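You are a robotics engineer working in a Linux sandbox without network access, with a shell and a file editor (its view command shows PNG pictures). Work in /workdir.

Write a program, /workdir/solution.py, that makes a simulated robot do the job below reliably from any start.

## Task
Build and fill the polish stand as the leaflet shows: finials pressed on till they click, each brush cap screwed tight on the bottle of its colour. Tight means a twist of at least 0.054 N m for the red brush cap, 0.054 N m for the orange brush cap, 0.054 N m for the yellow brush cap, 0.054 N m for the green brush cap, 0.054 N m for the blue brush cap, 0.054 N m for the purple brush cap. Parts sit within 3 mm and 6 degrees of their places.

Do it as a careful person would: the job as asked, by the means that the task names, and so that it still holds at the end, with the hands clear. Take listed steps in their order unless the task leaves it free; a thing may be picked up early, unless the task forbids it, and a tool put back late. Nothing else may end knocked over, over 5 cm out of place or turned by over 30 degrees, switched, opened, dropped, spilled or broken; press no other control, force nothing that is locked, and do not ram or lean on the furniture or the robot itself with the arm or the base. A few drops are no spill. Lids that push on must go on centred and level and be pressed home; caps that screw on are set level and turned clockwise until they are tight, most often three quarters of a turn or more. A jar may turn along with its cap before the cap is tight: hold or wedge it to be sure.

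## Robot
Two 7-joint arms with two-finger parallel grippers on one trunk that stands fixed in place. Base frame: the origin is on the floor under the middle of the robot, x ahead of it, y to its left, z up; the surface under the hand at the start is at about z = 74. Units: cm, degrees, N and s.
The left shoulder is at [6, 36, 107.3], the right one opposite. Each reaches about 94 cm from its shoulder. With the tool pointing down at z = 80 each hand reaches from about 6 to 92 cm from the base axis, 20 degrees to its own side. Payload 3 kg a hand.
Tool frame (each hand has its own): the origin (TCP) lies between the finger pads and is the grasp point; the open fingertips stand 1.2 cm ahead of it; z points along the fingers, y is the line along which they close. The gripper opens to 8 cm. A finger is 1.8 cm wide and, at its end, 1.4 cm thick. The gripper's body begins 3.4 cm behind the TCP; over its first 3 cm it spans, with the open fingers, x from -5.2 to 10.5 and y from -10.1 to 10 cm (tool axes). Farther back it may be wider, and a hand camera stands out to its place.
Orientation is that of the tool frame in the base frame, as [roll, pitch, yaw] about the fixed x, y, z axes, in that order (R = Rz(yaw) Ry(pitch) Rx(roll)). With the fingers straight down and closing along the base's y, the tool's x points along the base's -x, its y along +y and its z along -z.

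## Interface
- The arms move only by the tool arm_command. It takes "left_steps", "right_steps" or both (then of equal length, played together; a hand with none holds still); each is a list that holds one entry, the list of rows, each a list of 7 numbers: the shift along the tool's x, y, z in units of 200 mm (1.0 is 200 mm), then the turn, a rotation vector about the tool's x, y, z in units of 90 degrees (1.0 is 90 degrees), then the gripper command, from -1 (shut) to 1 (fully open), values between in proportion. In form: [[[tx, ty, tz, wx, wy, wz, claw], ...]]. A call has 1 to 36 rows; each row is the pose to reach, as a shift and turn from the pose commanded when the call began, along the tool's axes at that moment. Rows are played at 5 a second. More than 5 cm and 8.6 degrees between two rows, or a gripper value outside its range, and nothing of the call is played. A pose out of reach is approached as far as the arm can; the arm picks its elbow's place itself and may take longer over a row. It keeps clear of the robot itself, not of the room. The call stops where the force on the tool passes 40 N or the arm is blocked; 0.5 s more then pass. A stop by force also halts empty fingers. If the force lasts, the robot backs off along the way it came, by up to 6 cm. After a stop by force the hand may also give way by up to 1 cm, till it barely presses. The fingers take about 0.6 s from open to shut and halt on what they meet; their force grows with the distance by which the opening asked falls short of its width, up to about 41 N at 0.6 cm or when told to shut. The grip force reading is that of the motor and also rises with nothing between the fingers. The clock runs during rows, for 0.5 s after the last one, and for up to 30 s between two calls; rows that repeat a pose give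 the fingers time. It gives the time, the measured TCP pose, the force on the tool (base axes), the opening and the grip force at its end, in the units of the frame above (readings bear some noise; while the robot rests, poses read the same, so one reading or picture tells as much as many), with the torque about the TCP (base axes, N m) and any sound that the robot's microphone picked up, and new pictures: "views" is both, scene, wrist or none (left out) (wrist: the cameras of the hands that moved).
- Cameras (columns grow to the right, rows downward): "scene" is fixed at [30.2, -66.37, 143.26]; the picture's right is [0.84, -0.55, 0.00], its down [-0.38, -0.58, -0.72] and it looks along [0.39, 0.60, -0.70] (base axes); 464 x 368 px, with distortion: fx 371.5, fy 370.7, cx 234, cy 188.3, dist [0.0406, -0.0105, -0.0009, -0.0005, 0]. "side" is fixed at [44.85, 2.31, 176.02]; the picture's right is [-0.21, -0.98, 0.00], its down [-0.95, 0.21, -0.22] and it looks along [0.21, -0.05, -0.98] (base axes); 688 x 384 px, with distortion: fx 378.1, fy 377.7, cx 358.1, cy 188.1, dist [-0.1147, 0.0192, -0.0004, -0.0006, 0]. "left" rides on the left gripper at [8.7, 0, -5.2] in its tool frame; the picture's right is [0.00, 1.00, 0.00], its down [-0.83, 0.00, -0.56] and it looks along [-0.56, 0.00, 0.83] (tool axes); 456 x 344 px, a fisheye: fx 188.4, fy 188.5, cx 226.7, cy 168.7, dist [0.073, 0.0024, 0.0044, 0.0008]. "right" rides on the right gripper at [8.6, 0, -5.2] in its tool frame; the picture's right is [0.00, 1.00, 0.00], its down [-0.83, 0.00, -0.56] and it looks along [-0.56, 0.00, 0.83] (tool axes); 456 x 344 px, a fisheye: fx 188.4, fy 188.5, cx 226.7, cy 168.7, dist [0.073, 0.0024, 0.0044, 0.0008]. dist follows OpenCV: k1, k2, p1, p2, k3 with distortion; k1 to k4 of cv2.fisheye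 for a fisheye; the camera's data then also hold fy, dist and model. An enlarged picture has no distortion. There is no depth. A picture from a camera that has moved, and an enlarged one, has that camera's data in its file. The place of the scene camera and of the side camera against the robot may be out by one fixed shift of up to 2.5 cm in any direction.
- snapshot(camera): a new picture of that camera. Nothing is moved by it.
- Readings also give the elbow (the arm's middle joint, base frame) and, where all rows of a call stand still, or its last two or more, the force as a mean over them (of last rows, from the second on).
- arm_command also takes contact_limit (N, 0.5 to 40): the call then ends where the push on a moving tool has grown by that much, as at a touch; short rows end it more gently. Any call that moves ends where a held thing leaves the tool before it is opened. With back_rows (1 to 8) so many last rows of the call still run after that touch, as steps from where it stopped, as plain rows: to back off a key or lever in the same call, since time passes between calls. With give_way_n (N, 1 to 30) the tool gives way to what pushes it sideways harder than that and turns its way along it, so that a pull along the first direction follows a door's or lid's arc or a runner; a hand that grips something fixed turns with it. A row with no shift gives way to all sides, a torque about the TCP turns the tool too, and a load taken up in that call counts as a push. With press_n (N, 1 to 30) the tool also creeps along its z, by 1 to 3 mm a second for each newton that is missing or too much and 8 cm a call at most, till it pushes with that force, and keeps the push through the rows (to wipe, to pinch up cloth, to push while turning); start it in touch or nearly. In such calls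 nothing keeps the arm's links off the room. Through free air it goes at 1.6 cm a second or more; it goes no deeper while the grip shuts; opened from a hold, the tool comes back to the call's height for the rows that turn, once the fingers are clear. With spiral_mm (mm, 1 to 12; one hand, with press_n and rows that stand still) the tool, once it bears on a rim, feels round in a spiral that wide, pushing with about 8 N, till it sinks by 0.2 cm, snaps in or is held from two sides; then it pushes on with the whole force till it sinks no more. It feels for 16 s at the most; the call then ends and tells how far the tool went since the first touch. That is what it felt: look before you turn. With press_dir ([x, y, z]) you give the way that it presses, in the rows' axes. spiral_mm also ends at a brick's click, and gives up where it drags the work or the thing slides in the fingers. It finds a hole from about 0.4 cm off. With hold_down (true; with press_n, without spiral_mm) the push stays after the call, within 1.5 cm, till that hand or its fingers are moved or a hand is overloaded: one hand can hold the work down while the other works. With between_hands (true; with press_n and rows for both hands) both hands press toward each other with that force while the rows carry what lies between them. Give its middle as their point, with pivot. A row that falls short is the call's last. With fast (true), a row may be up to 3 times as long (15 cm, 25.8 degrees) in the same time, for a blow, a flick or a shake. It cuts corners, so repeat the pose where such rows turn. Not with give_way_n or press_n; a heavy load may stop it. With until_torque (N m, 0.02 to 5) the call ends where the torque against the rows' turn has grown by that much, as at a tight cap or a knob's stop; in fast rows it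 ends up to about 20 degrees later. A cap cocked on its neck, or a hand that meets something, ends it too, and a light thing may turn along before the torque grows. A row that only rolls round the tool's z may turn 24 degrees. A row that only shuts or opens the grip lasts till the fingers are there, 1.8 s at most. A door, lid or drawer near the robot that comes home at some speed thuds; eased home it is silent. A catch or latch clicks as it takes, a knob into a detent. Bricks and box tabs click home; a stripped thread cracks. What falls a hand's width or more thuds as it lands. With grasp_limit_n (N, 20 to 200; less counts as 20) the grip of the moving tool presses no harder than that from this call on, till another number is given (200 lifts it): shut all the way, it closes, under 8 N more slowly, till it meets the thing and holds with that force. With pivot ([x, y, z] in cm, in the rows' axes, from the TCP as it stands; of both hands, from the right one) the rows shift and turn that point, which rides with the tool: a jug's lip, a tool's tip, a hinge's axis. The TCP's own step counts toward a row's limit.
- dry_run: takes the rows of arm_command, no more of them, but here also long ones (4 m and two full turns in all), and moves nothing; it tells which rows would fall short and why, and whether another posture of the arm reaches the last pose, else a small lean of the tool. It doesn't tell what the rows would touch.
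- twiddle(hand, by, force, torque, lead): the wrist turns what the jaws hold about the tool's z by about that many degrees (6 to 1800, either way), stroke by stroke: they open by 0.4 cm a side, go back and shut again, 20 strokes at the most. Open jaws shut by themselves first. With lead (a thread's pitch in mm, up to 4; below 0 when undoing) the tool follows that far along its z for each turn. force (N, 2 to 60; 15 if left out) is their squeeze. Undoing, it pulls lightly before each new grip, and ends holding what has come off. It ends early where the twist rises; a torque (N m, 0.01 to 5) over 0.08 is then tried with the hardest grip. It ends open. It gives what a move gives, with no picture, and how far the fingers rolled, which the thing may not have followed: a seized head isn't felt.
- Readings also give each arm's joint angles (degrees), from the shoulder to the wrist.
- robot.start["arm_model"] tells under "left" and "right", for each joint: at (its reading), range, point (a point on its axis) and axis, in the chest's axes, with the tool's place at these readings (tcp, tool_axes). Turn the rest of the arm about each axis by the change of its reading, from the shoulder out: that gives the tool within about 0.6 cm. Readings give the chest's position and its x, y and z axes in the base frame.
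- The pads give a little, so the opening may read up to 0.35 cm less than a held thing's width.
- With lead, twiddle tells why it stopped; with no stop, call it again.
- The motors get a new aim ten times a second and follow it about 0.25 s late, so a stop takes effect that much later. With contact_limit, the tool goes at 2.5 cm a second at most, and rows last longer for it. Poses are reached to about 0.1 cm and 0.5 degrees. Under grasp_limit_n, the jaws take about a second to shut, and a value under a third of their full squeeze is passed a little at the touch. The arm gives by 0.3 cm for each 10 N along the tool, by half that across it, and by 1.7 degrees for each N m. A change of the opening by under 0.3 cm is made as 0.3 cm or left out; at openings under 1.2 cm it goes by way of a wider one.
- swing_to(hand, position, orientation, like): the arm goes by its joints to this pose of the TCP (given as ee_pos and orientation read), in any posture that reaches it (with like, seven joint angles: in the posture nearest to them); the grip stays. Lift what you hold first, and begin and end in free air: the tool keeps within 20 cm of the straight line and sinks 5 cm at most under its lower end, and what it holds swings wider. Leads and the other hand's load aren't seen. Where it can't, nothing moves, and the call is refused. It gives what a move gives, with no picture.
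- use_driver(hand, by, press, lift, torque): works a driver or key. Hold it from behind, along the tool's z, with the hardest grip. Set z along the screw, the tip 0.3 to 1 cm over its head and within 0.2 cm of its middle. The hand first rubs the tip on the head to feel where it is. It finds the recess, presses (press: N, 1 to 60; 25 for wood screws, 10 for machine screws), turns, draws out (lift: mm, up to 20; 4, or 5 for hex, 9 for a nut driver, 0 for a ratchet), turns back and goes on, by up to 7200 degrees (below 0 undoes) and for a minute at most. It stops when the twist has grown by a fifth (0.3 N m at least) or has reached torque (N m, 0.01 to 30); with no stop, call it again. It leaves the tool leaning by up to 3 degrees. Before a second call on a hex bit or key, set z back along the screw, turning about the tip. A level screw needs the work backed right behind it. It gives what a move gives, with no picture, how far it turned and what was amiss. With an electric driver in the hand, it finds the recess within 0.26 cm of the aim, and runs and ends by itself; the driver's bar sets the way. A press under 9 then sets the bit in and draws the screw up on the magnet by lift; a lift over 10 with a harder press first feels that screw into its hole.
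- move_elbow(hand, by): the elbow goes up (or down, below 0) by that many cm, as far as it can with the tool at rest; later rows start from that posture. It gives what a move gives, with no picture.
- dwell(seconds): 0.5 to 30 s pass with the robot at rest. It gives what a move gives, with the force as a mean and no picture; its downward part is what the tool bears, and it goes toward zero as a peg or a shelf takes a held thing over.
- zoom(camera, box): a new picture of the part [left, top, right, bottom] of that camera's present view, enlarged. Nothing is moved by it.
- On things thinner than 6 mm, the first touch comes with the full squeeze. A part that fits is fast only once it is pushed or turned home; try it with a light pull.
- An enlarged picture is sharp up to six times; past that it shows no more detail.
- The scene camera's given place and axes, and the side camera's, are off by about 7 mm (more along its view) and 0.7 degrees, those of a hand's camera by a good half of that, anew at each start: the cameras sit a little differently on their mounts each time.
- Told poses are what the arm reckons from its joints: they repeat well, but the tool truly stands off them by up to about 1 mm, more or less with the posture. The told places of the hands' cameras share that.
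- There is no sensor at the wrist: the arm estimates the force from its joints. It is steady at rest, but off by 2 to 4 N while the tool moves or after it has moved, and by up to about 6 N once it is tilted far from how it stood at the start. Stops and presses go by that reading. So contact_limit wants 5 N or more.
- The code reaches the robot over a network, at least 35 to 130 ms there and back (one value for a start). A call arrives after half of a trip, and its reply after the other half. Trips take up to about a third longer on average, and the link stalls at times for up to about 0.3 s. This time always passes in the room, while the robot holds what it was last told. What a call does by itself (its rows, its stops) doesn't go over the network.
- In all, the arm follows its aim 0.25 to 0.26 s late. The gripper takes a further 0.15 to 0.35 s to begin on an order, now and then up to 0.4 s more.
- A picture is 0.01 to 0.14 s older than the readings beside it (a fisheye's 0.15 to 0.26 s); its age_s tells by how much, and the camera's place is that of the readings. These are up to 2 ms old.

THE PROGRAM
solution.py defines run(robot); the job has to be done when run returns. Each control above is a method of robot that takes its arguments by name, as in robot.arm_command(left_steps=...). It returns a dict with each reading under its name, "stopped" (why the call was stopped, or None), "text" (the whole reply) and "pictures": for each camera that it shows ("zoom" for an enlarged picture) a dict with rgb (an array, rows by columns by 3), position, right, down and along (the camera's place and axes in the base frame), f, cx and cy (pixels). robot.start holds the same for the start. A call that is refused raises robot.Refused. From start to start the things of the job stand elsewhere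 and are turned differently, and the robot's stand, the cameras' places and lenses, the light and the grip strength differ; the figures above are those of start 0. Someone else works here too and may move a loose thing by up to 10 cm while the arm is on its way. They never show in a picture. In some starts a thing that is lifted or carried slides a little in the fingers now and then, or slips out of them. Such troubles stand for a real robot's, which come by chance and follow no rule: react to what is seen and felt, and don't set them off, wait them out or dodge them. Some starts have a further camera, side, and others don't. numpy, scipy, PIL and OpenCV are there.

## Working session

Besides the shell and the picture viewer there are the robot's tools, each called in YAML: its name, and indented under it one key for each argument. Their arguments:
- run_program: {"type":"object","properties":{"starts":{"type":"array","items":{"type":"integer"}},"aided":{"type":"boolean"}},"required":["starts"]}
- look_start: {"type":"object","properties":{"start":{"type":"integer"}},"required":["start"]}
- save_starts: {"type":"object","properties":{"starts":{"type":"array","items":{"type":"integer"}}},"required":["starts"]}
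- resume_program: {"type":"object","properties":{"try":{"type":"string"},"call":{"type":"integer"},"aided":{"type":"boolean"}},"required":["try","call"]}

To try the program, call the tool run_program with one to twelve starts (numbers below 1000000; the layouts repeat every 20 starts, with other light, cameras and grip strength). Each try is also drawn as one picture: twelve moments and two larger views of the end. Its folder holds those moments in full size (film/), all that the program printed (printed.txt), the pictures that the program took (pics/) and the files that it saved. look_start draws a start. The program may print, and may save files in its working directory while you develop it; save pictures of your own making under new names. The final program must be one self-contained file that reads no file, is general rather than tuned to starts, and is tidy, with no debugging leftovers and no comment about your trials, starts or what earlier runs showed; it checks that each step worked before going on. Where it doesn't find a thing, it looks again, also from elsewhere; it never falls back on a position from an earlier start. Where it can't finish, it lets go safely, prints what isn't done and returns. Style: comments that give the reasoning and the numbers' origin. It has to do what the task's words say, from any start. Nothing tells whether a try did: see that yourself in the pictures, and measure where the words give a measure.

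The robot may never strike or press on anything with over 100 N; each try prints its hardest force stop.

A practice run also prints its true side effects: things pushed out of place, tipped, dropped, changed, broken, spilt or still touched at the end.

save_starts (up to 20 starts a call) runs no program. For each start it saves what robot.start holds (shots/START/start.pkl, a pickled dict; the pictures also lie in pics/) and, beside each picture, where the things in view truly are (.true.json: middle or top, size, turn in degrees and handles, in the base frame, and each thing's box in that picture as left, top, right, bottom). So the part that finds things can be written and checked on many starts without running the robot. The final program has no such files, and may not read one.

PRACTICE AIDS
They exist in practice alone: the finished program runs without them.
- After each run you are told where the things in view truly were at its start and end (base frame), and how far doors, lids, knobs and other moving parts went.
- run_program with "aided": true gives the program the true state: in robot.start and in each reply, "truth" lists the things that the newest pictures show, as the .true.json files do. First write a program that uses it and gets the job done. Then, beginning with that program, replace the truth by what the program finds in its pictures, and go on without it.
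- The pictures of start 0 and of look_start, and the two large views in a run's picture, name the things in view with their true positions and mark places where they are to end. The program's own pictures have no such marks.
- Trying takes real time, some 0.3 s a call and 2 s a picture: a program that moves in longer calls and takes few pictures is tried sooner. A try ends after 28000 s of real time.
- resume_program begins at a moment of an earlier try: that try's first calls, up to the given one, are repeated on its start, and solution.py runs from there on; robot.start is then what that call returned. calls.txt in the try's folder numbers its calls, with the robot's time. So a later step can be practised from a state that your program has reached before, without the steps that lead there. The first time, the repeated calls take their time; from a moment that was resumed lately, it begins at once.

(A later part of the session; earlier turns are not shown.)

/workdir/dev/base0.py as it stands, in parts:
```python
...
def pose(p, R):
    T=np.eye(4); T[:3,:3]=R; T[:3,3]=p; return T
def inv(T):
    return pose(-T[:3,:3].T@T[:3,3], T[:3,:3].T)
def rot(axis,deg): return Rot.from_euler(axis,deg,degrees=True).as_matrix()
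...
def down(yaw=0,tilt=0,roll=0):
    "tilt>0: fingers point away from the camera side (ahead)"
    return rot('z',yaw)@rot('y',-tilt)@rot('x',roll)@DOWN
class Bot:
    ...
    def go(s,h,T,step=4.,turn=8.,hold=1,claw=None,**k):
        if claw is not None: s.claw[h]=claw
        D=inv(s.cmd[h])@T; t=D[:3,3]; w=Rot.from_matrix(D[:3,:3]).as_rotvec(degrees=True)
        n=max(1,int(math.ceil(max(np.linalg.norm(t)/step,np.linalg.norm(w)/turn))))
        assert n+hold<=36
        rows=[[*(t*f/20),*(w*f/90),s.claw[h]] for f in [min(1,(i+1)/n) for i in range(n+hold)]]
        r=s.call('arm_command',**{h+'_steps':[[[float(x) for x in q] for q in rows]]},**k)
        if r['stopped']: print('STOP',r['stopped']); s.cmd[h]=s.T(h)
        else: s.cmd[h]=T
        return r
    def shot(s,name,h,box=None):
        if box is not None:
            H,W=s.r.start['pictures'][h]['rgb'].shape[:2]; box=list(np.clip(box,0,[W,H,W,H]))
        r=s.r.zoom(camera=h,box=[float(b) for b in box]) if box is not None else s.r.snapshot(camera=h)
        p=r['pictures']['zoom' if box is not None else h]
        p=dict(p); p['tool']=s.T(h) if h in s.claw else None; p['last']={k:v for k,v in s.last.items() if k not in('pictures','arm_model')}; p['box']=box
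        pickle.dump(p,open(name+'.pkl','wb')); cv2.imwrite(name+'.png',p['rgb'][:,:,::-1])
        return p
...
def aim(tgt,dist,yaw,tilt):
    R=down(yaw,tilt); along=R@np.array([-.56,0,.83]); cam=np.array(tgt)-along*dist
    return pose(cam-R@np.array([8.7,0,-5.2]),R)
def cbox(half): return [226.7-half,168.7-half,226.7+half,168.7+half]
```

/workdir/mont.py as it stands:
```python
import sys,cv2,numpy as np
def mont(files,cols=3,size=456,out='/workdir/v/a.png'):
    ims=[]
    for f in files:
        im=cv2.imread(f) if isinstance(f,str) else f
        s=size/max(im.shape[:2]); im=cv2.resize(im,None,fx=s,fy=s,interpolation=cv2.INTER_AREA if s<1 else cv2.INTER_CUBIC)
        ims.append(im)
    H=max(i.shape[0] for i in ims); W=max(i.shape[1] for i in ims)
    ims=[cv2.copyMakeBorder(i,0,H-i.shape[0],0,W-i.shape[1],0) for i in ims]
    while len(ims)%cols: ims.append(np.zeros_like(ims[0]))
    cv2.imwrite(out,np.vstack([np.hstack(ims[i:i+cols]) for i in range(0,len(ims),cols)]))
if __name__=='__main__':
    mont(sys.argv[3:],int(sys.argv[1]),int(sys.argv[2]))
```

```bash
cd /workdir; cut -c1-180 runs/006_start2/printed.txt | head -24
```

```text
80 [79.48  2.84 90.81] [-2.3, -0.8, -1.1]
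[([81.3, 2.8, 82.6], -89.0, 0)]
80.5 [79.5   2.94 90.79] [-1.5, -0.7, -1.1]
[([81.3, 2.8, 82.6], -89.0, 0)]
81 [79.58  3.06 90.8 ] [-1.7, 0.5, -0.3]
[([81.3, 2.8, 82.6], -89.0, 0)]
81.5 [79.57  3.1  90.77] [-1.5, 0.2, 0.0]
[([81.3, 2.8, 82.6], -89.0, 0)]
82 [79.67  3.21 90.81] [-1.5, 0.0, -0.3]
[([81.3, 2.8, 82.6], -89.0, 0)]
[([81.3, 2.8, 82.6], -89.0, 0)]
71.3 [68.92 14.41 78.21] [-1.6, -0.3, -0.7]
[([74.2, 13.4, 77.8], -88.0, 0), ([74.6, 0.8, 77.8], -88.0, 0), ([73.8, 21.8, 77.8], -88.0, 0)]
71.8 [69.42 14.48 78.24] [-1.7, -1.0, -1.5]
[([74.2, 13.4, 77.8], -88.0, 0), ([74.6, 0.8, 77.8], -88.0, 0), ([73.8, 21.8, 77.8], -88.0, 0)]
72.3 [69.94 14.4  78.23] [-2.0, -0.5, -1.3]
[([74.2, 13.4, 77.8], -88.0, 0), ([74.6, 0.8, 77.8], -88.0, 0), ([73.8, 21.8, 77.8], -88.0, 0)]
real 15.386033773422241 26.0
0 big [ 0.3  0.3 -0.3] [ 0.2  -0.1   0.24]
0 same [ 0.2  0.3 -0.2] [ 0.2  -0.1   0.24]
0 down [ 0.4  0.  -0.3] [ 0.2  -0.1   0.24]
0 tiny [ 0.1  0.  -0.4] [ 0.2  -0.1   0.09]
0 tiny [-0.2  0.  -0.4] [ 0.2  -0.1  -0.06]
0 tiny [ 0.4  0.5 -0.3] [ 0.2  -0.1  -0.21]
```

```bash
cd /workdir; python3 - <<'EOF'
s=open('dev/base0.py').read()
s=s.replace("""        else: s.cmd[h]=T
""","""        elif np.linalg.norm(s.T(h)[:3,3]-T[:3,3])>.4 and 'short' in r['text']: print('SHORT',T[:3,3],r['text'][:300]); s.cmd[h]=s.T(h)
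        else: s.cmd[h]=T
        if np.linalg.norm(s.T(h)[:3,3]-T[:3,3])>.4: print('OFF',T[:3,3],s.T(h)[:3,3],[l for l in r['text'].split('\\n') if not l.startswith(('left_','right_','chest'))])
""")
open('dev/base0.py','w').write(s)
EOF
cat > dev/e4.py <<'EOF'
import time
def run(robot):
    b=Bot(robot); t0=time.time()
    def tr(r,n): print([ (t['centre'],t['yaw'],t['tilt']) for t in r.get('truth',[]) if n in t['name']])
    def view(name,h,tgt,dist,yaw,tilt,half):
        T=aim(tgt,dist,yaw,tilt); b.go(h,T,hold=2); b.shot(name,h,cbox(half))
    k=0
    def V(pre,h,tgt,L):
        nonlocal k
        for dist,yaw,tilt,half in L: view(f'{pre}{k:02d}',h,tgt,dist,yaw,tilt,half); k+=1
    b.go('left',pose([50,35,105],down(0)))
    V('R_slab','right',[68,-20,76],[(28,0,0,85),(30,-50,-10,85),(28,-100,-25,85),(28,0,-30,85),(30,50,-10,85),(28,100,0,85),(34,0,15,75)])
    V('R_post','right',[69.5,-30,78],[(20,0,5,45),(20,60,0,45),(24,-60,0,45)])
    V('R_pin','right',[63,-29.7,76],[(17,0,0,35),(17,70,0,35)])
    V('R_slot','right',[73.5,-26,75.5],[(20,70,-15,40),(20,0,-15,40)])
    V('R_fin','right',[79.3,-22.1,75],[(19,0,0,29),(19,60,0,29),(22,30,12,29)])
    V('R_ris','right',[78.4,-48.5,76],[(24,0,-5,90),(24,70,-5,90)])
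    V('R_rie','right',[78.4,-40,76],[(18,0,-5,40)])
    V('R_bar','right',[47.4,-37,75],[(22,0,-25,95),(24,70,-5,90),(24,-70,-5,90)])
    V('R_bae','right',[47.8,-29,75],[(16,0,-25,45),(16,70,-5,45),(16,-30,0,45)])
    b.go('right',pose([50,-30,110],down(0)))
    V('R_leaf','right',[95,-28,85],[(45,0,15,110),(45,40,15,110),(45,-30,15,110)])
    b.go('right',pose([50,-50,105],down(0)))
    V('L_bot','left',[55.7,-1.2,76.5],[(20,0,0,29),(20,-60,0,29),(20,-120,0,29),(20,60,0,29),(20,0,-28,29),(26,0,25,29),(26,-90,20,29)])
    V('L_all','left',[58,4,76.5],[(28,0,0,95),(28,-80,-10,95),(28,80,-10,95)])
    V('L_rack','left',[74.3,11,78],[(28,0,10,85),(30,-50,0,85),(28,0,-10,85)])
    V('L_cap','left',[73.8,21.8,79],[(20,0,10,29),(20,-60,0,29)])
    b.go('left',pose([62,10,105],down(0)))
    V('L_sign','left',[81.3,2.8,82],[(30,0,20,75),(32,-45,15,75),(32,-75,0,75)])
    b.go('left',pose([78,2.8,100],down(-20,20)),claw=-1)
    b.go('left',pose([78,2.8,91],down(-20,20)))
    for x in (79.5,80,80.5,81,81.5):
        r=b.go('left',pose([x,2.8,91],down(-20,20)),step=.25,contact_limit=8,views='wrist'); print(x,b.T('left')[:3,3],r['left_contact_force']); tr(r,'sign')
        if r['stopped']: break
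    b.shot('tip','side',[120,80,360,230])
    r=b.go('left',pose([78,2.8,91],down(-20,20)),step=.25,views='wrist'); tr(r,'sign')
    b.go('left',pose([70.5,14,95],down(0)))
    b.go('left',pose([70.5,14,78.3],down(0)))
    for x in (71.3,71.8,72.3):
        r=b.go('left',pose([x,14,78.3],down(0)),step=.25,contact_limit=8,views='wrist'); print(x,b.T('left')[:3,3],r['left_contact_force']); tr(r,'cap')
        if r['stopped']: break
    b.go('left',pose([70.5,14,78.3],down(0)))
    b.go('left',pose([70.5,14,95],down(0)))
    print('real',time.time()-t0,b.last['time_s'])
EOF
cat dev/base0.py dev/e4.py > solution.py
```

```text
(no output)
```

run_program:
  starts: [2]
  aided: true

```text
start 2: the program ran to its end; ended at 166 s after 114 calls; force stops 0; side effects: none; picture: runs/007_start2/film.png
truly, at the start (base frame, cm): marble slab middle [67.9, -20.0, 78.0], turned -93.0 degrees; riser block middle [78.4, -48.5, 75.7], turned -90.0 degrees; well bar middle [47.4, -37.0, 74.7], turned -93.0 degrees; well bar middle [60.5, -47.7, 74.7], turned -60.0 degrees; colour sign middle [81.3, 2.8, 82.6], turned -89.0 degrees; red polish bottle middle [65.1, -3.7, 76.3], turned -123.0 degrees; orange polish bottle middle [50.3, -7.4, 76.3], turned -122.0 degrees; yellow polish bottle middle [67.2, 18.8, 76.3], turned -69.0 degrees; green polish bottle middle [66.0, 9.4, 76.3], turned -126.0 degrees; blue polish bottle middle [49.2, 4.4, 76.3], turned -94.0 degrees; purple polish bottle middle [55.7, -1.2, 76.3], turned -63.0 degrees; brass finial middle [79.1, -17.2, 74.9], turned -115.0 degrees; brass finial middle [79.3, -22.1, 74.9], turned -89.0 degrees; red brush cap middle [74.2, 13.4, 77.8], turned -88.0 degrees; orange brush cap middle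 [74.6, 0.8, 77.8], turned -88.0 degrees; yellow brush cap middle [73.8, 21.8, 77.8], turned -88.0 degrees
truly, at the end (base frame, cm): marble slab middle [67.9, -20.0, 78.0], turned -93.0 degrees; riser block middle [78.4, -48.5, 75.7], turned -90.0 degrees; well bar middle [47.4, -37.0, 74.7], turned -93.0 degrees; well bar middle [60.5, -47.7, 74.7], turned -60.0 degrees; colour sign middle [81.5, 2.8, 82.6], turned -89.0 degrees; red polish bottle middle [65.1, -3.7, 76.3], turned -123.0 degrees; orange polish bottle middle [50.3, -7.4, 76.3], turned -122.0 degrees; yellow polish bottle middle [67.2, 18.8, 76.3], turned -69.0 degrees; green polish bottle middle [66.0, 9.4, 76.3], turned -126.0 degrees; blue polish bottle middle [49.2, 4.4, 76.3], turned -94.0 degrees; purple polish bottle middle [55.7, -1.2, 76.3], turned -63.0 degrees; brass finial middle [79.1, -17.2, 74.9], turned -115.0 degrees; brass finial middle [79.3, -22.1, 74.9], turned -89.0 degrees; red brush cap middle [75.3, 13.4, 77.8], turned -92.0 degrees; orange brush cap middle [74.9, 0.8, 77.8], turned -93.0 degrees; yellow brush cap middle [75.5, 21.8, 77.8], turned -92.0 degrees
79.5 [79.5   2.74 91.  ] [-2.7, 0.0, -1.5]
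[([81.4, 2.8, 82.6], -89.0, 1)]
80 [79.98  2.77 90.95] [-3.0, 0.9, -1.0]
[([81.6, 2.8, 82.7], -89.0, 2)]
80.5 [80.5   2.74 90.98] [-2.6, 0.7, -0.9]
[([81.9, 2.8, 82.7], -89.0, 4)]
81 [81.01  2.8  91.01] [-0.9, 0.4, -1.9]
[([82.1, 2.8, 82.8], -89.0, 6)]
81.5 [81.49  2.77 90.94] [-0.9, 0.7, -1.4]
[([82.4, 2.8, 82.8], -89.0, 7)]
[([81.5, 2.8, 82.6], -89.0, 1)]
71.3 [71.31 13.97 78.35] [-3.2, -0.5, -0.3]
[([74.4, 13.4, 77.8], -89.0, 0), ([74.6, 0.9, 77.8], -89.0, 0), ([74.3, 21.8, 77.8], -89.0, 0)]
71.8 [71.8  14.   78.26] [-3.4, -0.8, -0.1]
[([74.8, 13.4, 77.8], -91.0, 0), ([74.6, 0.9, 77.8], -91.0, 0), ([75.0, 21.8, 77.8], -91.0, 0)]
STOP stopped in row 3 (left hand): the force on the tool changed by as much as was asked; the commanded pose now lies on the row's line, as far along as the tool got
72.3 [72.17 13.98 78.4 ] [-2.4, -1.1, 0.0]
[([75.3, 13.4, 77.8], -92.0, 0), ([74.9, 0.8, 77.8], -93.0, 0), ([75.5, 21.8, 77.8], -92.0, 0)]
real 106.90765690803528 166.3
```

```bash
cd /workdir/runs/007_start2; ls *.png | tr '\n' ' '; python3 ../../mont.py 3 456 R_pin10.png R_slot12.png R_fin16.png R_bae25.png R_leaf27.png L_bot35.png L_rack40.png L_cap44.png L_sign47.png
```

```text
L_all36.png L_all37.png L_all38.png L_bot29.png L_bot30.png L_bot31.png L_bot32.png L_bot33.png L_bot34.png L_bot35.png L_cap42.png L_cap43.png L_rack39.png L_rack40.png L_rack41.png L_sign44.png L_sign45.png L_sign46.png R_bae23.png R_bae24.png R_bae25.png R_bar20.png R_bar21.png R_bar22.png R_fin14.png R_fin15.png R_fin16.png R_leaf26.png R_leaf27.png R_leaf28.png R_pin10.png R_pin11.png R_post07.png R_post08.png R_post09.png R_rie19.png R_ris17.png R_ris18.png R_slab00.png R_slab01.png R_slab02.png R_slab03.png R_slab04.png R_slab05.png R_slab06.png R_slot12.png R_slot13.png film.png tip.png [ WARN:0@0.034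] global loadsave.cpp:275 findDecoder imread_('L_cap44.png'): can't open/read file: check file path/integrity
Traceback (most recent call last):
  File "/workdir/runs/007_start2/../../mont.py", line 13, in <module>
    mont(sys.argv[3:],int(sys.argv[1]),int(sys.argv[2]))
    ~~~~^^^^^^^^^^^^^^^^^^^^^^^^^^^^^^^^^^^^^^^^^^^^^^^^
  File "/workdir/runs/007_start2/../../mont.py", line 6, in mont
    s=size/max(im.shape[:2]); im=cv2.resize(im,None,fx=s,fy=s,interpolation=cv2.INTER_AREA if s<1 else cv2.INTER_CUBIC)
               ^^^^^^^^
AttributeError: 'NoneType' object has no attribute 'shape'
```

View /workdir/v/a.png

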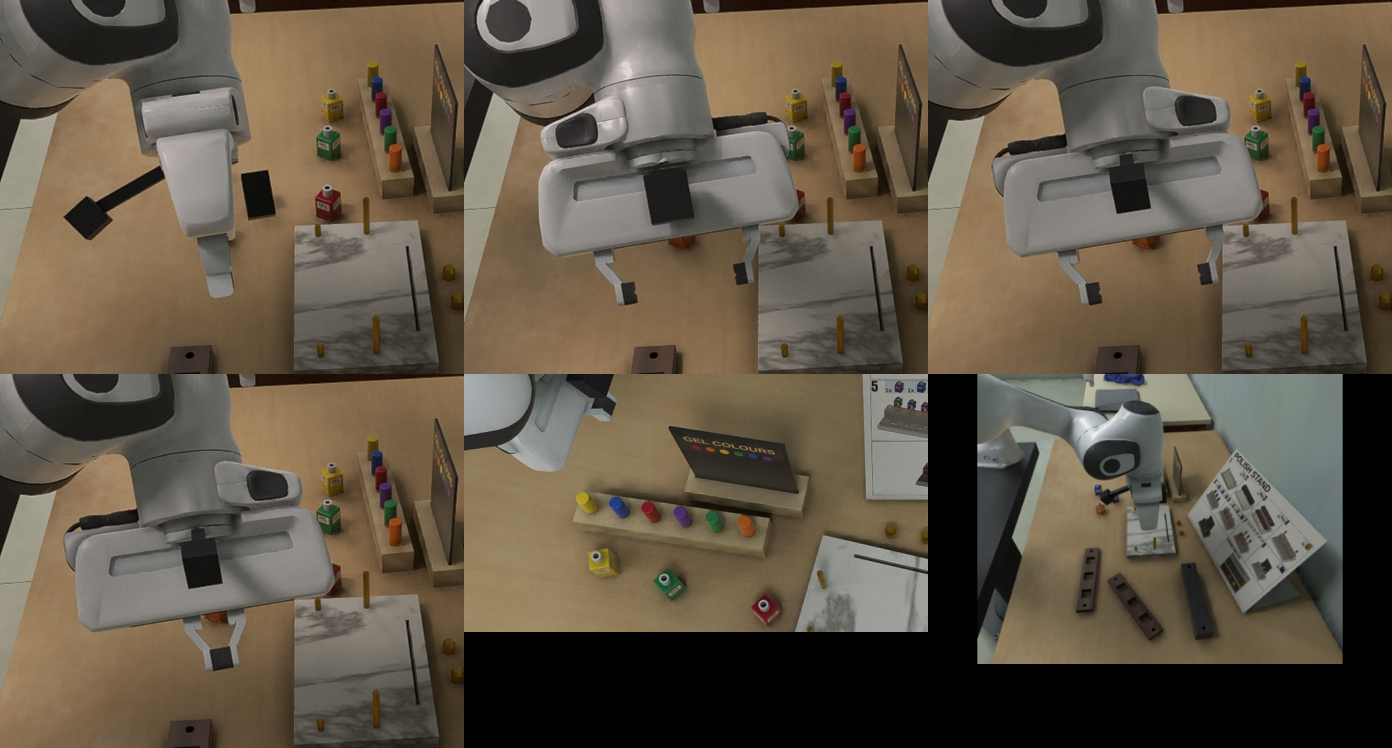

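```bash
cd /workdir/runs/007_start2; python3 ../../mont.py 3 456 R_pin10.png R_slot12.png R_fin16.png R_bae25.png R_leaf26.png L_bot34.png L_rack39.png L_cap43.png L_sign45.png
```

```text
(no output)
```

View /workdir/v/a.png

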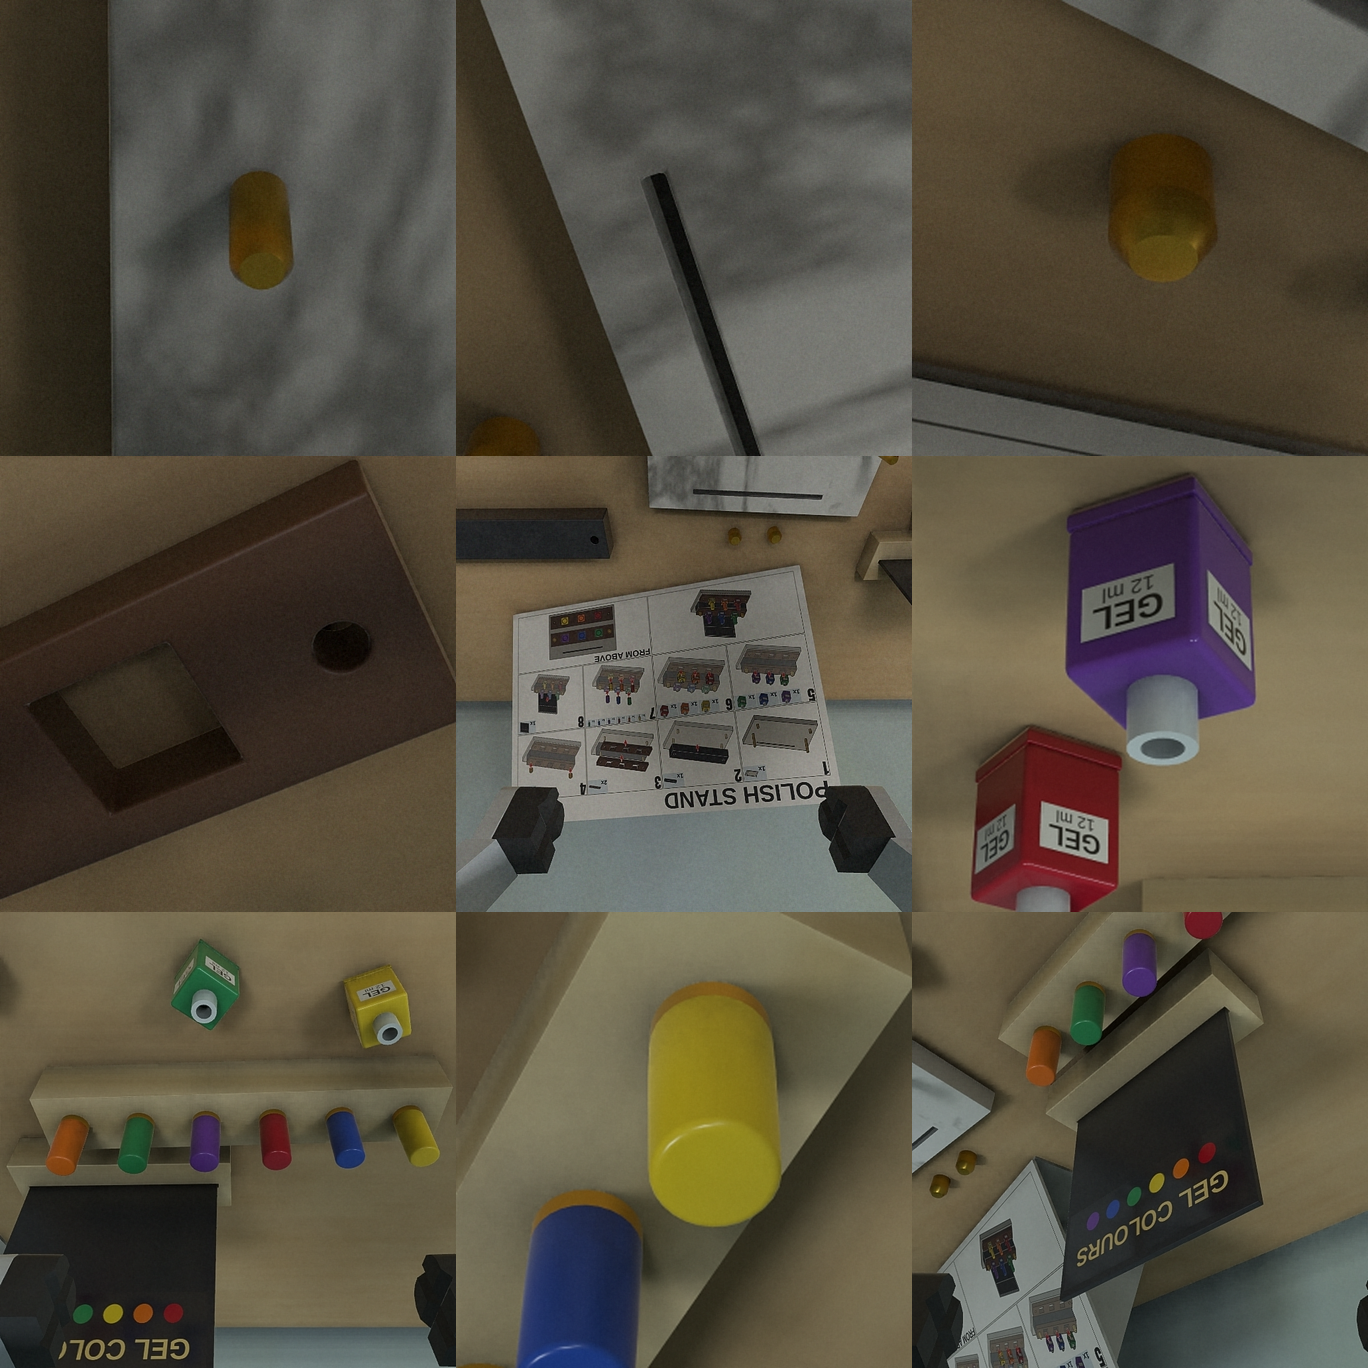

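```bash
cd /workdir; cat > dev/meas.py <<'EOF'
import sys,glob,pickle,math
import numpy as np, cv2
from scipy.spatial.transform import Rotation as Rot
sys.path.insert(0,'/workdir'); sys.path.insert(0,'/workdir/dev')
from base0 import pose,inv,rot
from mont import mont
def ap(T,P): return P@T[:3,:3].T+T[:3,3]
def seg(a,b,n):
    a,b=np.array(a,float),np.array(b,float); f=(np.arange(n)+.5)/n*.9+.05
    return a+np.outer(f,b-a),np.tile((b-a)/np.linalg.norm(b-a),(n,1))
def cat(L): return tuple(np.vstack(x) for x in zip(*L))
def circ(x,y,z,r,n=20):
    a=np.arange(n)*2*np.pi/n
    return np.c_[x+r*np.cos(a),y+r*np.sin(a),np.full(n,z)],np.c_[-np.sin(a),np.cos(a),0*a]
def rect(x,y,z,hx,hy,nx=8,ny=8):
    c=[(x-hx,y-hy,z),(x+hx,y-hy,z),(x+hx,y+hy,z),(x-hx,y+hy,z)]
    return cat([seg(c[i],c[(i+1)%4],ny if i%2 else nx) for i in range(4)])
class Box:
    def __init__(s,x,y,hx,hy,z0,z1,n=(20,10,3),foot=True):
        s.N=np.vstack([np.eye(3),-np.eye(3)]); s.d=np.array([x+hx,y+hy,z1,-x+hx,-y+hy,-z0])
        L=[rect(x,y,z1,hx,hy,*n[:2])]+([rect(x,y,z0,hx,hy,*n[:2])] if foot else [])+[seg((x+a*hx,y+b*hy,z0),(x+a*hx,y+b*hy,z1),n[2]) for a in(-1,1) for b in(-1,1)]
        s.E=cat(L)
    def edges(s,eye): return s.E
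class Lathe:
    def __init__(s,x,y,prof,rings,n=6):
        s.x,s.y,s.prof,s.rings,s.n=x,y,prof,rings,n
        a=np.arange(24)*np.pi/12; N=[[0,0,1],[0,0,-1]]; d=[prof[-1][1],-prof[0][1]]
        for (r0,z0),(r1,z1) in zip(prof,prof[1:]):
            l=math.hypot(r1-r0,z1-z0); nr,nz=(z1-z0)/l,(r0-r1)/l
            for t in a: N.append([nr*math.cos(t),nr*math.sin(t),nz]); d.append(N[-1][0]*x+N[-1][1]*y+nr*r0*.99+nz*z0)
        s.N,s.d=np.array(N),np.array(d)
    def edges(s,eye):
        L=[circ(s.x,s.y,s.prof[i][1],s.prof[i][0]) for i in s.rings]
        (r,z0),(_,z1)=s.prof[:2]; v=eye[:2]-[s.x,s.y]; a=math.atan2(v[1],v[0]); b=math.acos(min(1,r/np.linalg.norm(v)))
        for t in (a-b,a+b):
            p=(s.x+r*math.cos(t),s.y+r*math.sin(t)); L.append(seg((*p,z0),(*p,z1),s.n))
        return cat(L)
class Rim:
    N=None
    def __init__(s,E): s.E=E
    def edges(s,eye): return s.E
def blocked(sh,eye,P,m=.015):
    a=sh.N@eye-(sh.d-m); b=(P-eye)@sh.N.T
    with np.errstate(all='ignore'): t=-a/b
    tin=np.where(b<0,t,-1).max(1); tout=np.where(b>0,t,2).min(1)
    return (tin<tout)&(tin<1)&(tout>0)
def fingers(gap=8): return [Box(0,s*(gap/2+.8),1.2,1.1,-1.4,1.5) for s in(-1,1)]+[Box(0,s*(gap/2+1.8),1.3,1.3,-4,-1) for s in(-1,1)]+[Box(0,0,3.2,10,-9,-3.2)]
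def load(f):
    p=pickle.load(open(f,'rb')); p['name']=f.split('/')[-1][:-4]
    R=np.c_[p['right'],p['down'],p['along']]; p['cam']=pose(p['position'],Rot.from_matrix(R).as_matrix())
    p['img']=cv2.GaussianBlur(p['rgb'].astype(np.float32),(0,0),.8); p['h']='L' if p['name'][0]=='L' else 'R'
    return p
def cam(p,q):
    h=p['h']; M=np.array([8.7,0,-5.2]); R=Rot.from_rotvec([q[h+'r'+a] for a in'xyz'],degrees=True).as_matrix()
    E=pose(M-R@M+[q[h+a] for a in'xyz'],R)
    return p['tool']@E@inv(p['tool'])@p['cam']
def proj(p,C,X,q):
    c=ap(inv(C),X); return c[:,:2]/c[:,2:]*p['f']+[p['cx']+q['c0'],p['cy']+q['c0']]
def allpts(p,q,scene):
    C=cam(p,q); eye=C[:3,3]; L=[]
    for T,shapes in scene(q):
        e=ap(inv(T),eye)
        for sh in shapes:
            P,t=sh.edges(e); L.append((ap(T,P),t@T[:3,:3].T))
    return C,*cat(L)
def match(p,q,scene,R):
    C,P,t=allpts(p,q,scene); eye=C[:3,3]
    u=proj(p,C,P,q); d=proj(p,C,P+t*.01,q)-u; d/=np.linalg.norm(d,axis=1,keepdims=True)+1e-12; n=np.c_[-d[:,1],d[:,0]]
    ok=(u>6).all(1)&(u<449).all(1)&(ap(inv(C),P)[:,2]>1)
    for T,shapes in scene(q)+[(p['tool'],fingers())]:
        for sh in shapes:
            if sh.N is not None: ok&=~blocked(sh,ap(inv(T),eye),ap(inv(T),P))
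    idx=np.flatnonzero(ok); u,d,n=u[idx],d[idx],n[idx]
    if not len(idx): return idx,u,n,np.zeros(0),np.zeros(0)
    s=np.arange(-R-1.5,R+1.6,.5); prof=0
    for k in(-2,-1,0,1,2):
        g=(u[:,None]+n[:,None]*s[None,:,None]+d[:,None]*k).astype(np.float32)
        prof=prof+cv2.remap(p['img'],g[...,0],g[...,1],cv2.INTER_LINEAR,borderMode=cv2.BORDER_REPLICATE)/5
    G=np.linalg.norm(prof[:,4:]-prof[:,:-4],axis=2); s=s[2:-2]
    pk=(G[:,1:-1]>=G[:,:-2])&(G[:,1:-1]>G[:,2:])&(G[:,1:-1]>5)
    sc=pk*np.sqrt(G[:,1:-1])*np.exp(-.5*(s[1:-1]/(R*.7))**2); j=sc.argmax(1)+1; i=np.arange(len(j))
    a,b,c=G[i,j-1],G[i,j],G[i,j+1]; off=s[j]+.25*(a-c)/np.minimum(a-2*b+c,-1e-6)
    w=(sc.max(1)>0)*np.minimum(b/15,1)
    return idx,u+n*np.where(w>0,off,0)[:,None],n,w,off
def solve(views,q,scene,free,radii=(10,6,4,3,2,2,2),verbose=True):
    for R in radii:
        M=[match(p,q,scene,R) for p in views]
        def res(q):
            o=[]
            for p,(idx,m,n,w,_) in zip(views,M):
                C,P,_=allpts(p,q,scene); o.append(((proj(p,C,P[idx],q)-m)*n).sum(1))
            return np.concatenate(o)
        w0=np.concatenate([m[3] for m in M]); r=res(q)
        J=np.array([(res({**q,k:q[k]+1e-3})-r)/1e-3 for k in free]).T; dx=np.zeros(len(free))
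        for it in range(6):
            w=w0/(1+((r+J@dx)/(R*.25))**2); H=J.T@(J*w[:,None])+np.eye(len(free))*1; dx=-np.linalg.solve(H,J.T@(w*r))
        for k,v in zip(free,dx): q[k]+=v
        r=r+J@dx
    sd=np.sqrt(np.diag(np.linalg.inv(H)))*.5
    if verbose: print('med',np.median(abs(r[w0>0])).round(3),' '.join(f'{k}={q[k]:.3f}({s:.3f})' for k,s in zip(free,sd)))
    return q
def overlay(p,q,scene,R=2,z=1):
    C,P,t=allpts(p,q,scene); idx,m,n,w,off=match(p,q,scene,R); u=proj(p,C,P[idx],q)
    im=cv2.resize(np.clip(p['rgb'][:,:,::-1]*(130/np.median(p['rgb'])*.8),0,255).astype(np.uint8),None,fx=z,fy=z)
    for a,ww,o in zip(u,w,off): cv2.circle(im,tuple(np.round(((a+.5)*z-.5)*16).astype(int)),14,(0,255,0) if ww>0 and abs(o)<1 else (0,0,255),-1,cv2.LINE_AA,4)
    return im
def flat(q,k,z=74): return pose([q[k+'x'],q[k+'y'],z],rot('z',q[k+'a']))
EOF
cat > dev/m1.py <<'EOF'
from meas import *
D='/workdir/runs/007_start2/'
V=lambda pat:[load(f) for f in sorted(glob.glob(D+pat+'*.pkl'))]
q={h+a:0. for h in'LR' for a in['x','y','z','rx','ry','rz']}; q.update(c0=0,sx=67.9,sy=-20,sa=-93,st=1.6,px=10,py=1.4,pr=.4,pc=.3,pr2=.27,ny=-4.8,nh=3.3,ly=5.6,lx=7.1,lw=.28,tz=74,ph=8,shx=11.8,shy=8)
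def slab(q):
    t=q['st']
    sh=[Box(0,0,q['shx'],q['shy'],0,t,foot=False)]
    for s in(-1,1):
        for y,h in((q['py'],q['ph']),(q['ny'],q['nh'])): sh.append(Lathe(s*q['px'],y,[(q['pr'],t),(q['pr'],h-q['pc']),(q['pr2'],h)],[0,2]))
    sh.append(Rim(rect(0,q['ly'],t,q['lx'],q['lw'],16,1)))
    return [(flat(q,'s',q['tz']),sh)]
if __name__=='__main__':
    vs=V('R_slab'); camk=['Rx','Ry','Rz','Rrx','Rry','Rrz']
    solve(vs,q,slab,camk+['sx','sy','sa','st'],(14,10,8,6,4))
    solve(vs,q,slab,['px','py','ny','nh','ly','lx'],(14,10,8,6,4))
    mont([overlay(p,q,slab) for p in vs[:3]+V('R_p')[:1]+V('R_pin')[:1]+V('R_slot')[:1]])
    pickle.dump(q,open('/workdir/dev/q.pkl','wb'))
EOF
cd dev; time python3 m1.py
```

```text
med 1.058 Rx=-0.196(0.009) Ry=-0.017(0.014) Rz=-0.209(0.007) Rrx=-0.283(0.024) Rry=0.525(0.022) Rrz=1.016(0.057) sx=67.744(0.002) sy=-19.901(0.002) sa=-93.510(0.060) st=2.264(0.005)
med 0.523 px=9.930(0.002) py=1.365(0.002) ny=-4.933(0.002) nh=3.949(0.006) ly=5.852(0.004) lx=7.397(0.015)
real	0m1.448s
user	0m1.475s
sys	0m0.116s
```

View /workdir/v/a.png

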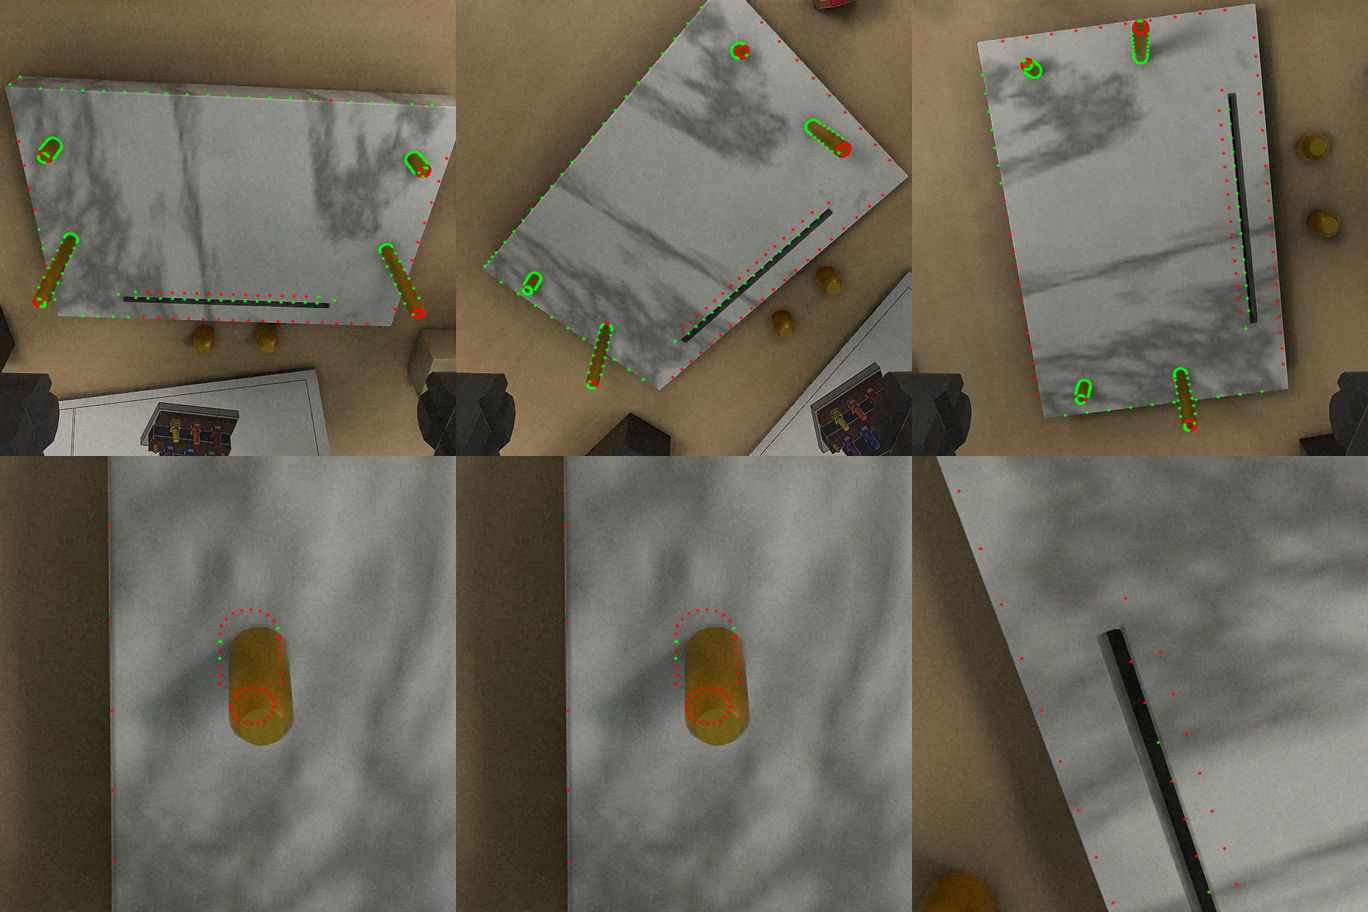

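```bash
cd /workdir/dev; cat > m2.py <<'EOF'
from m1 import *
q.update(st=2.4,nh=4.2,ly=6.3,lx=7.1,py=1.4,ny=-4.9)
vs=V('R_slab'); camk=['Rx','Ry','Rz','Rrx','Rry','Rrz']
solve(vs,q,slab,camk+['sx','sy','sa','st','px','py','ny','nh','ly','lx'],(14,14,10,10,8,8,6,4,3,2))
va=vs+V('R_p')+V('R_slot')
solve(va,q,slab,camk+['sx','sy','sa','st','px','py','ny','nh','ly','lx','lw','pr','pr2','c0'],(8,6,4,3,3,2,2))
solve(va,q,slab,camk+['sx','sy','sa','st','px','py','ny','nh','ly','lx','lw','pr','pr2','c0','ph','shx','shy'],(4,3,3,2,2))
mont([overlay(p,q,slab) for p in vs[:2]+V('R_post')[:2]+V('R_pin')[:1]+V('R_slot')[:1]])
pickle.dump(q,open('/workdir/dev/q.pkl','wb'))
EOF
time python3 m2.py
```

```text
med 0.307 Rx=-0.228(0.008) Ry=-0.178(0.013) Rz=0.176(0.007) Rrx=-0.131(0.021) Rry=0.151(0.018) Rrz=0.210(0.051) sx=67.867(0.003) sy=-19.897(0.002) sa=-92.751(0.054) st=2.192(0.005) px=9.825(0.003) py=1.220(0.003) ny=-4.999(0.003) nh=3.912(0.006) ly=6.201(0.004) lx=7.063(0.009)
med 0.284 Rx=-0.239(0.004) Ry=-0.212(0.005) Rz=0.211(0.004) Rrx=-0.086(0.014) Rry=0.124(0.016) Rrz=0.017(0.017) sx=67.872(0.002) sy=-19.893(0.001) sa=-92.543(0.011) st=2.186(0.003) px=9.807(0.002) py=1.205(0.003) ny=-5.005(0.003) nh=3.908(0.004) ly=6.202(0.003) lx=7.052(0.007) lw=0.245(0.002) pr=0.388(0.001) pr2=0.281(0.001) c0=0.004(0.083)
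med 0.262 Rx=-0.263(0.005) Ry=-0.213(0.005) Rz=0.214(0.007) Rrx=-0.087(0.014) Rry=0.138(0.016) Rrz=0.015(0.016) sx=67.875(0.002) sy=-19.899(0.002) sa=-92.546(0.011) st=2.204(0.005) px=9.796(0.002) py=1.201(0.003) ny=-5.003(0.003) nh=3.922(0.006) ly=6.196(0.003) lx=7.046(0.006) lw=0.244(0.002) pr=0.387(0.001) pr2=0.279(0.001) c0=0.030(0.082) ph=8.027(0.005) shx=11.761(0.003) shy=7.996(0.002)
real	0m5.985s
user	0m6.609s
sys	0m0.092s
```

View /workdir/v/a.png

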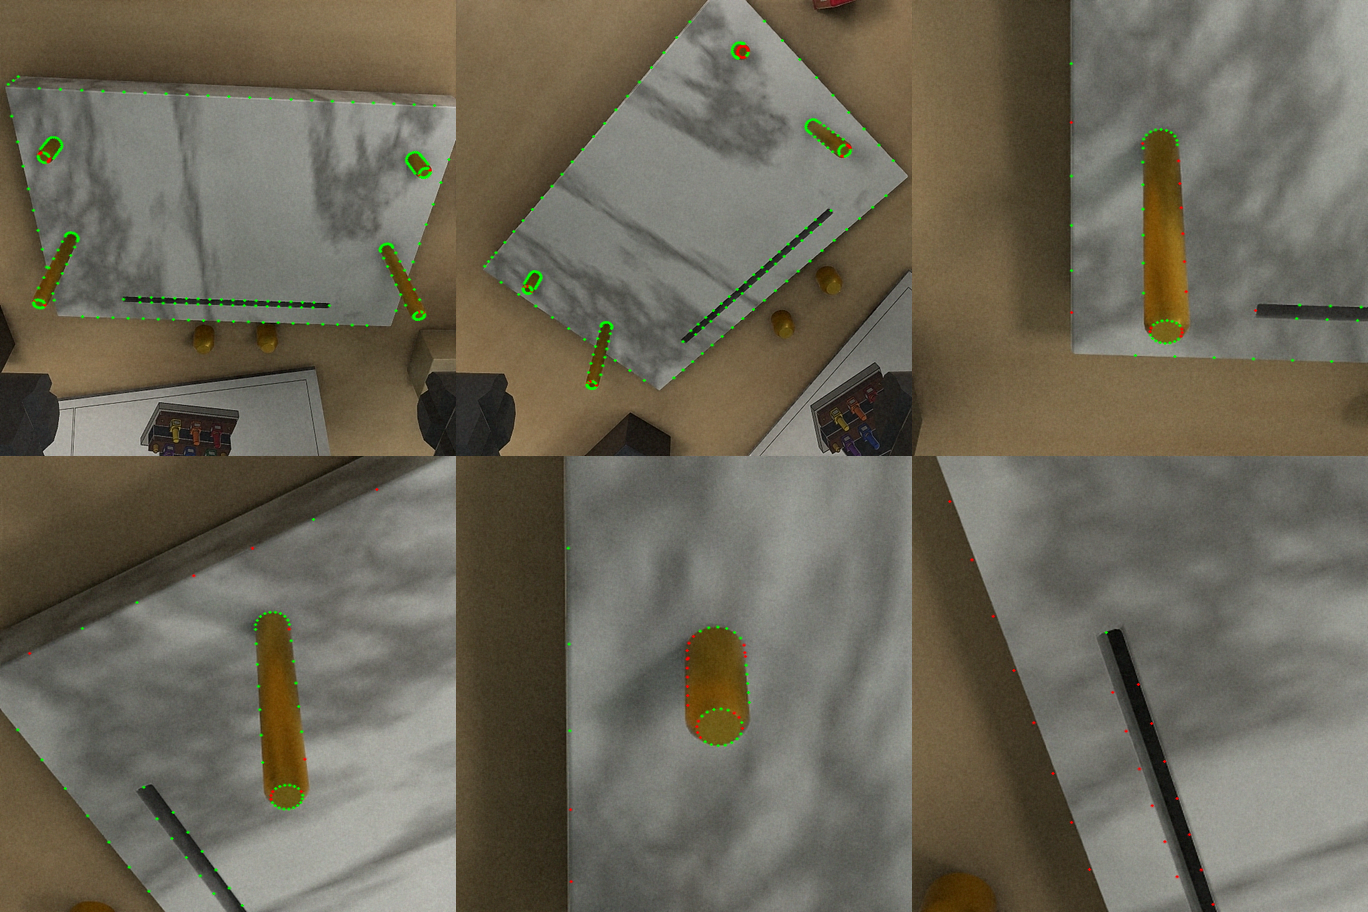

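```bash
cd /workdir/dev; cat > m3.py <<'EOF'
from m1 import *
q=pickle.load(open('/workdir/dev/q.pkl','rb'))
q.update(bx=47.4,by=-36.9,ba=-93,hr=.47,wx=5.8,ww=1.37,bh=1.4,bhx=11.2,bhy=2.3,rx=78.4,ry=-48.4,ra=-90,rr=.47,rh=3.4,fx=79.3,fy=-22.0,fa=0,fr=.8,fr2=.5,fc=1.3,fh=1.9)
def bar(q): 
    h=q['bh']; return [(flat(q,'b'),[Box(0,0,q['bhx'],q['bhy'],0,h)]+[Rim(circ(s*9.8,0,h,q['hr'])) for s in(-1,1)]+[Rim(rect(s*q['wx'],0,h,q['ww'],q['ww'])) for s in(-1,0,1)])]
def ris(q): 
    h=q['rh']; return [(flat(q,'r'),[Box(0,0,11.2,2.3,0,h)]+[Rim(circ(s*9.8,0,h,q['rr'])) for s in(-1,1)])]
def fin(q): return [(flat(q,'f'),[Lathe(0,0,[(q['fr'],0),(q['fr'],q['fc']),(q['fr2'],q['fh'])],[0,2])])]
solve(V('R_bar'),q,bar,['bx','by','ba','wx'],(8,6,4,3)); solve(V('R_ba'),q,bar,['bx','by','ba','wx','ww','hr','bh','bhx','bhy'],(6,4,3,3,2))
solve(V('R_ri'),q,ris,['rx','ry','ra','rr','rh'],(8,6,4,3,2))
solve(V('R_fin'),q,fin,['fx','fy','fr','fr2','fh'],(10,8,6,4,3))
ims=[overlay(V('R_bae')[0],q,bar),overlay(V('R_rie')[0],q,ris),overlay(V('R_fin')[1],q,fin)]
B=dict(p=(55.7,-1.2,-63),r=(65.1,-3.7,-123),o=(50.3,-7.4,-122),y=(67.2,18.8,-69),g=(66,9.4,-126),u=(49.2,4.4,-94))
for k,v in B.items(): q.update({'B'+k+a:float(x) for a,x in zip('xya',v)})
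q.update(bw=1.25,bs=3.3,nr=.6,ni=.36,nb=3.5,bt=4.7,fw=1.3,fz=.4)
def bot(q,ks='proygu'):
    return [(flat(q,'B'+k),[Box(0,0,q['bw'],q['bw'],q['fz'],q['bs'],(5,5,5),foot=False),Box(0,0,q['fw'],q['fw'],0.05,q['fz'],(5,5,1)),Lathe(0,0,[(q['nr'],q['nb']),(q['nr'],q['bt'])],[0,1],3),Rim(circ(0,0,q['bt'],q['ni']))]) for k in ks]
camk=['Lx','Ly','Lz','Lrx','Lry','Lrz']; bk=['B'+k+a for k in B for a in'xya']
solve(V('L_all'),q,bot,camk,(8,8,6,6,4,3))
solve(V('L_all'),q,bot,camk+bk,(6,4,3,2))
solve(V('L_bot'),q,lambda q:bot(q,'p'),camk+bk[:3]+['bs','nr','ni','nb'],(20,14,10,8,6))
solve(V('L_bot')+V('L_all'),q,bot,camk+bk+['bs','nr','ni','nb','bw','fz','fw'],(6,6,4,4,3,3))
ims+=[overlay(V('L_bot')[i],q,bot) for i in(5,1)]+[overlay(V('L_all')[0],q,bot)]
mont(ims)
pickle.dump(q,open('/workdir/dev/q2.pkl','wb'))
EOF
time python3 m3.py
```

```text
med 0.394 bx=47.344(0.002) by=-36.922(0.002) ba=-92.735(0.015) wx=5.989(0.004)
med 0.397 bx=47.355(0.002) by=-36.922(0.002) ba=-92.823(0.011) wx=5.997(0.002) ww=1.383(0.001) hr=0.476(0.002) bh=1.396(0.003) bhx=11.175(0.002) bhy=2.292(0.002)
med 0.366 rx=78.410(0.003) ry=-48.348(0.002) ra=-89.911(0.019) rr=0.457(0.003) rh=3.338(0.006)
med 0.66 fx=79.274(0.002) fy=-21.964(0.002) fr=0.784(0.001) fr2=0.501(0.001) fh=1.856(0.004)
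med 0.984 Lx=-1.472(0.013) Ly=-0.664(0.016) Lz=-0.385(0.009) Lrx=-0.876(0.034) Lry=2.540(0.030) Lrz=-0.248(0.012)
med 0.676 Lx=-1.300(0.027) Ly=-0.554(0.046) Lz=-1.182(0.030) Lrx=-0.419(0.048) Lry=2.892(0.036) Lrz=-0.293(0.198) Bpx=55.631(0.019) Bpy=-1.360(0.012) Bpa=-61.043(0.321) Brx=65.301(0.030) Bry=-3.956(0.028) Bra=-123.158(0.315) Box=50.150(0.042) Boy=-7.635(0.032) Boa=-122.315(0.309) Byx=67.445(0.054) Byy=19.112(0.038) Bya=-70.117(0.339) Bgx=66.249(0.023) Bgy=9.571(0.030) Bga=-125.959(0.306) Bux=49.045(0.012) Buy=4.371(0.031) Bua=-93.936(0.307)
med 0.839 Lx=-0.108(0.005) Ly=-0.539(0.004) Lz=-0.662(0.005) Lrx=-0.408(0.015) Lry=-0.488(0.010) Lrz=-0.280(0.026) Bpx=55.683(0.001) Bpy=-1.175(0.001) Bpa=-62.666(0.056) bs=3.552(0.002) nr=0.629(0.001) ni=0.386(0.001) nb=3.590(0.003)
med 0.419 Lx=-0.239(0.006) Ly=-0.522(0.003) Lz=-0.586(0.008) Lrx=-0.313(0.010) Lry=-0.306(0.007) Lrz=-0.359(0.018) Bpx=55.682(0.001) Bpy=-1.173(0.001) Bpa=-62.238(0.056) Brx=65.066(0.005) Bry=-3.760(0.004) Bra=-122.279(0.145) Box=50.316(0.004) Boy=-7.458(0.006) Boa=-121.366(0.188) Byx=67.199(0.007) Byy=18.828(0.009) Bya=-68.683(0.290) Bgx=66.003(0.005) Bgy=9.444(0.005) Bga=-125.755(0.218) Bux=49.155(0.004) Buy=4.375(0.004) Bua=-94.117(0.220) bs=3.510(0.002) nr=0.622(0.001) ni=0.376(0.001) nb=3.592(0.003) bw=1.258(0.001) fz=0.429(0.003) fw=1.297(0.001)
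real	0m9.931s
user	0m10.718s
sys	0m0.115s
```

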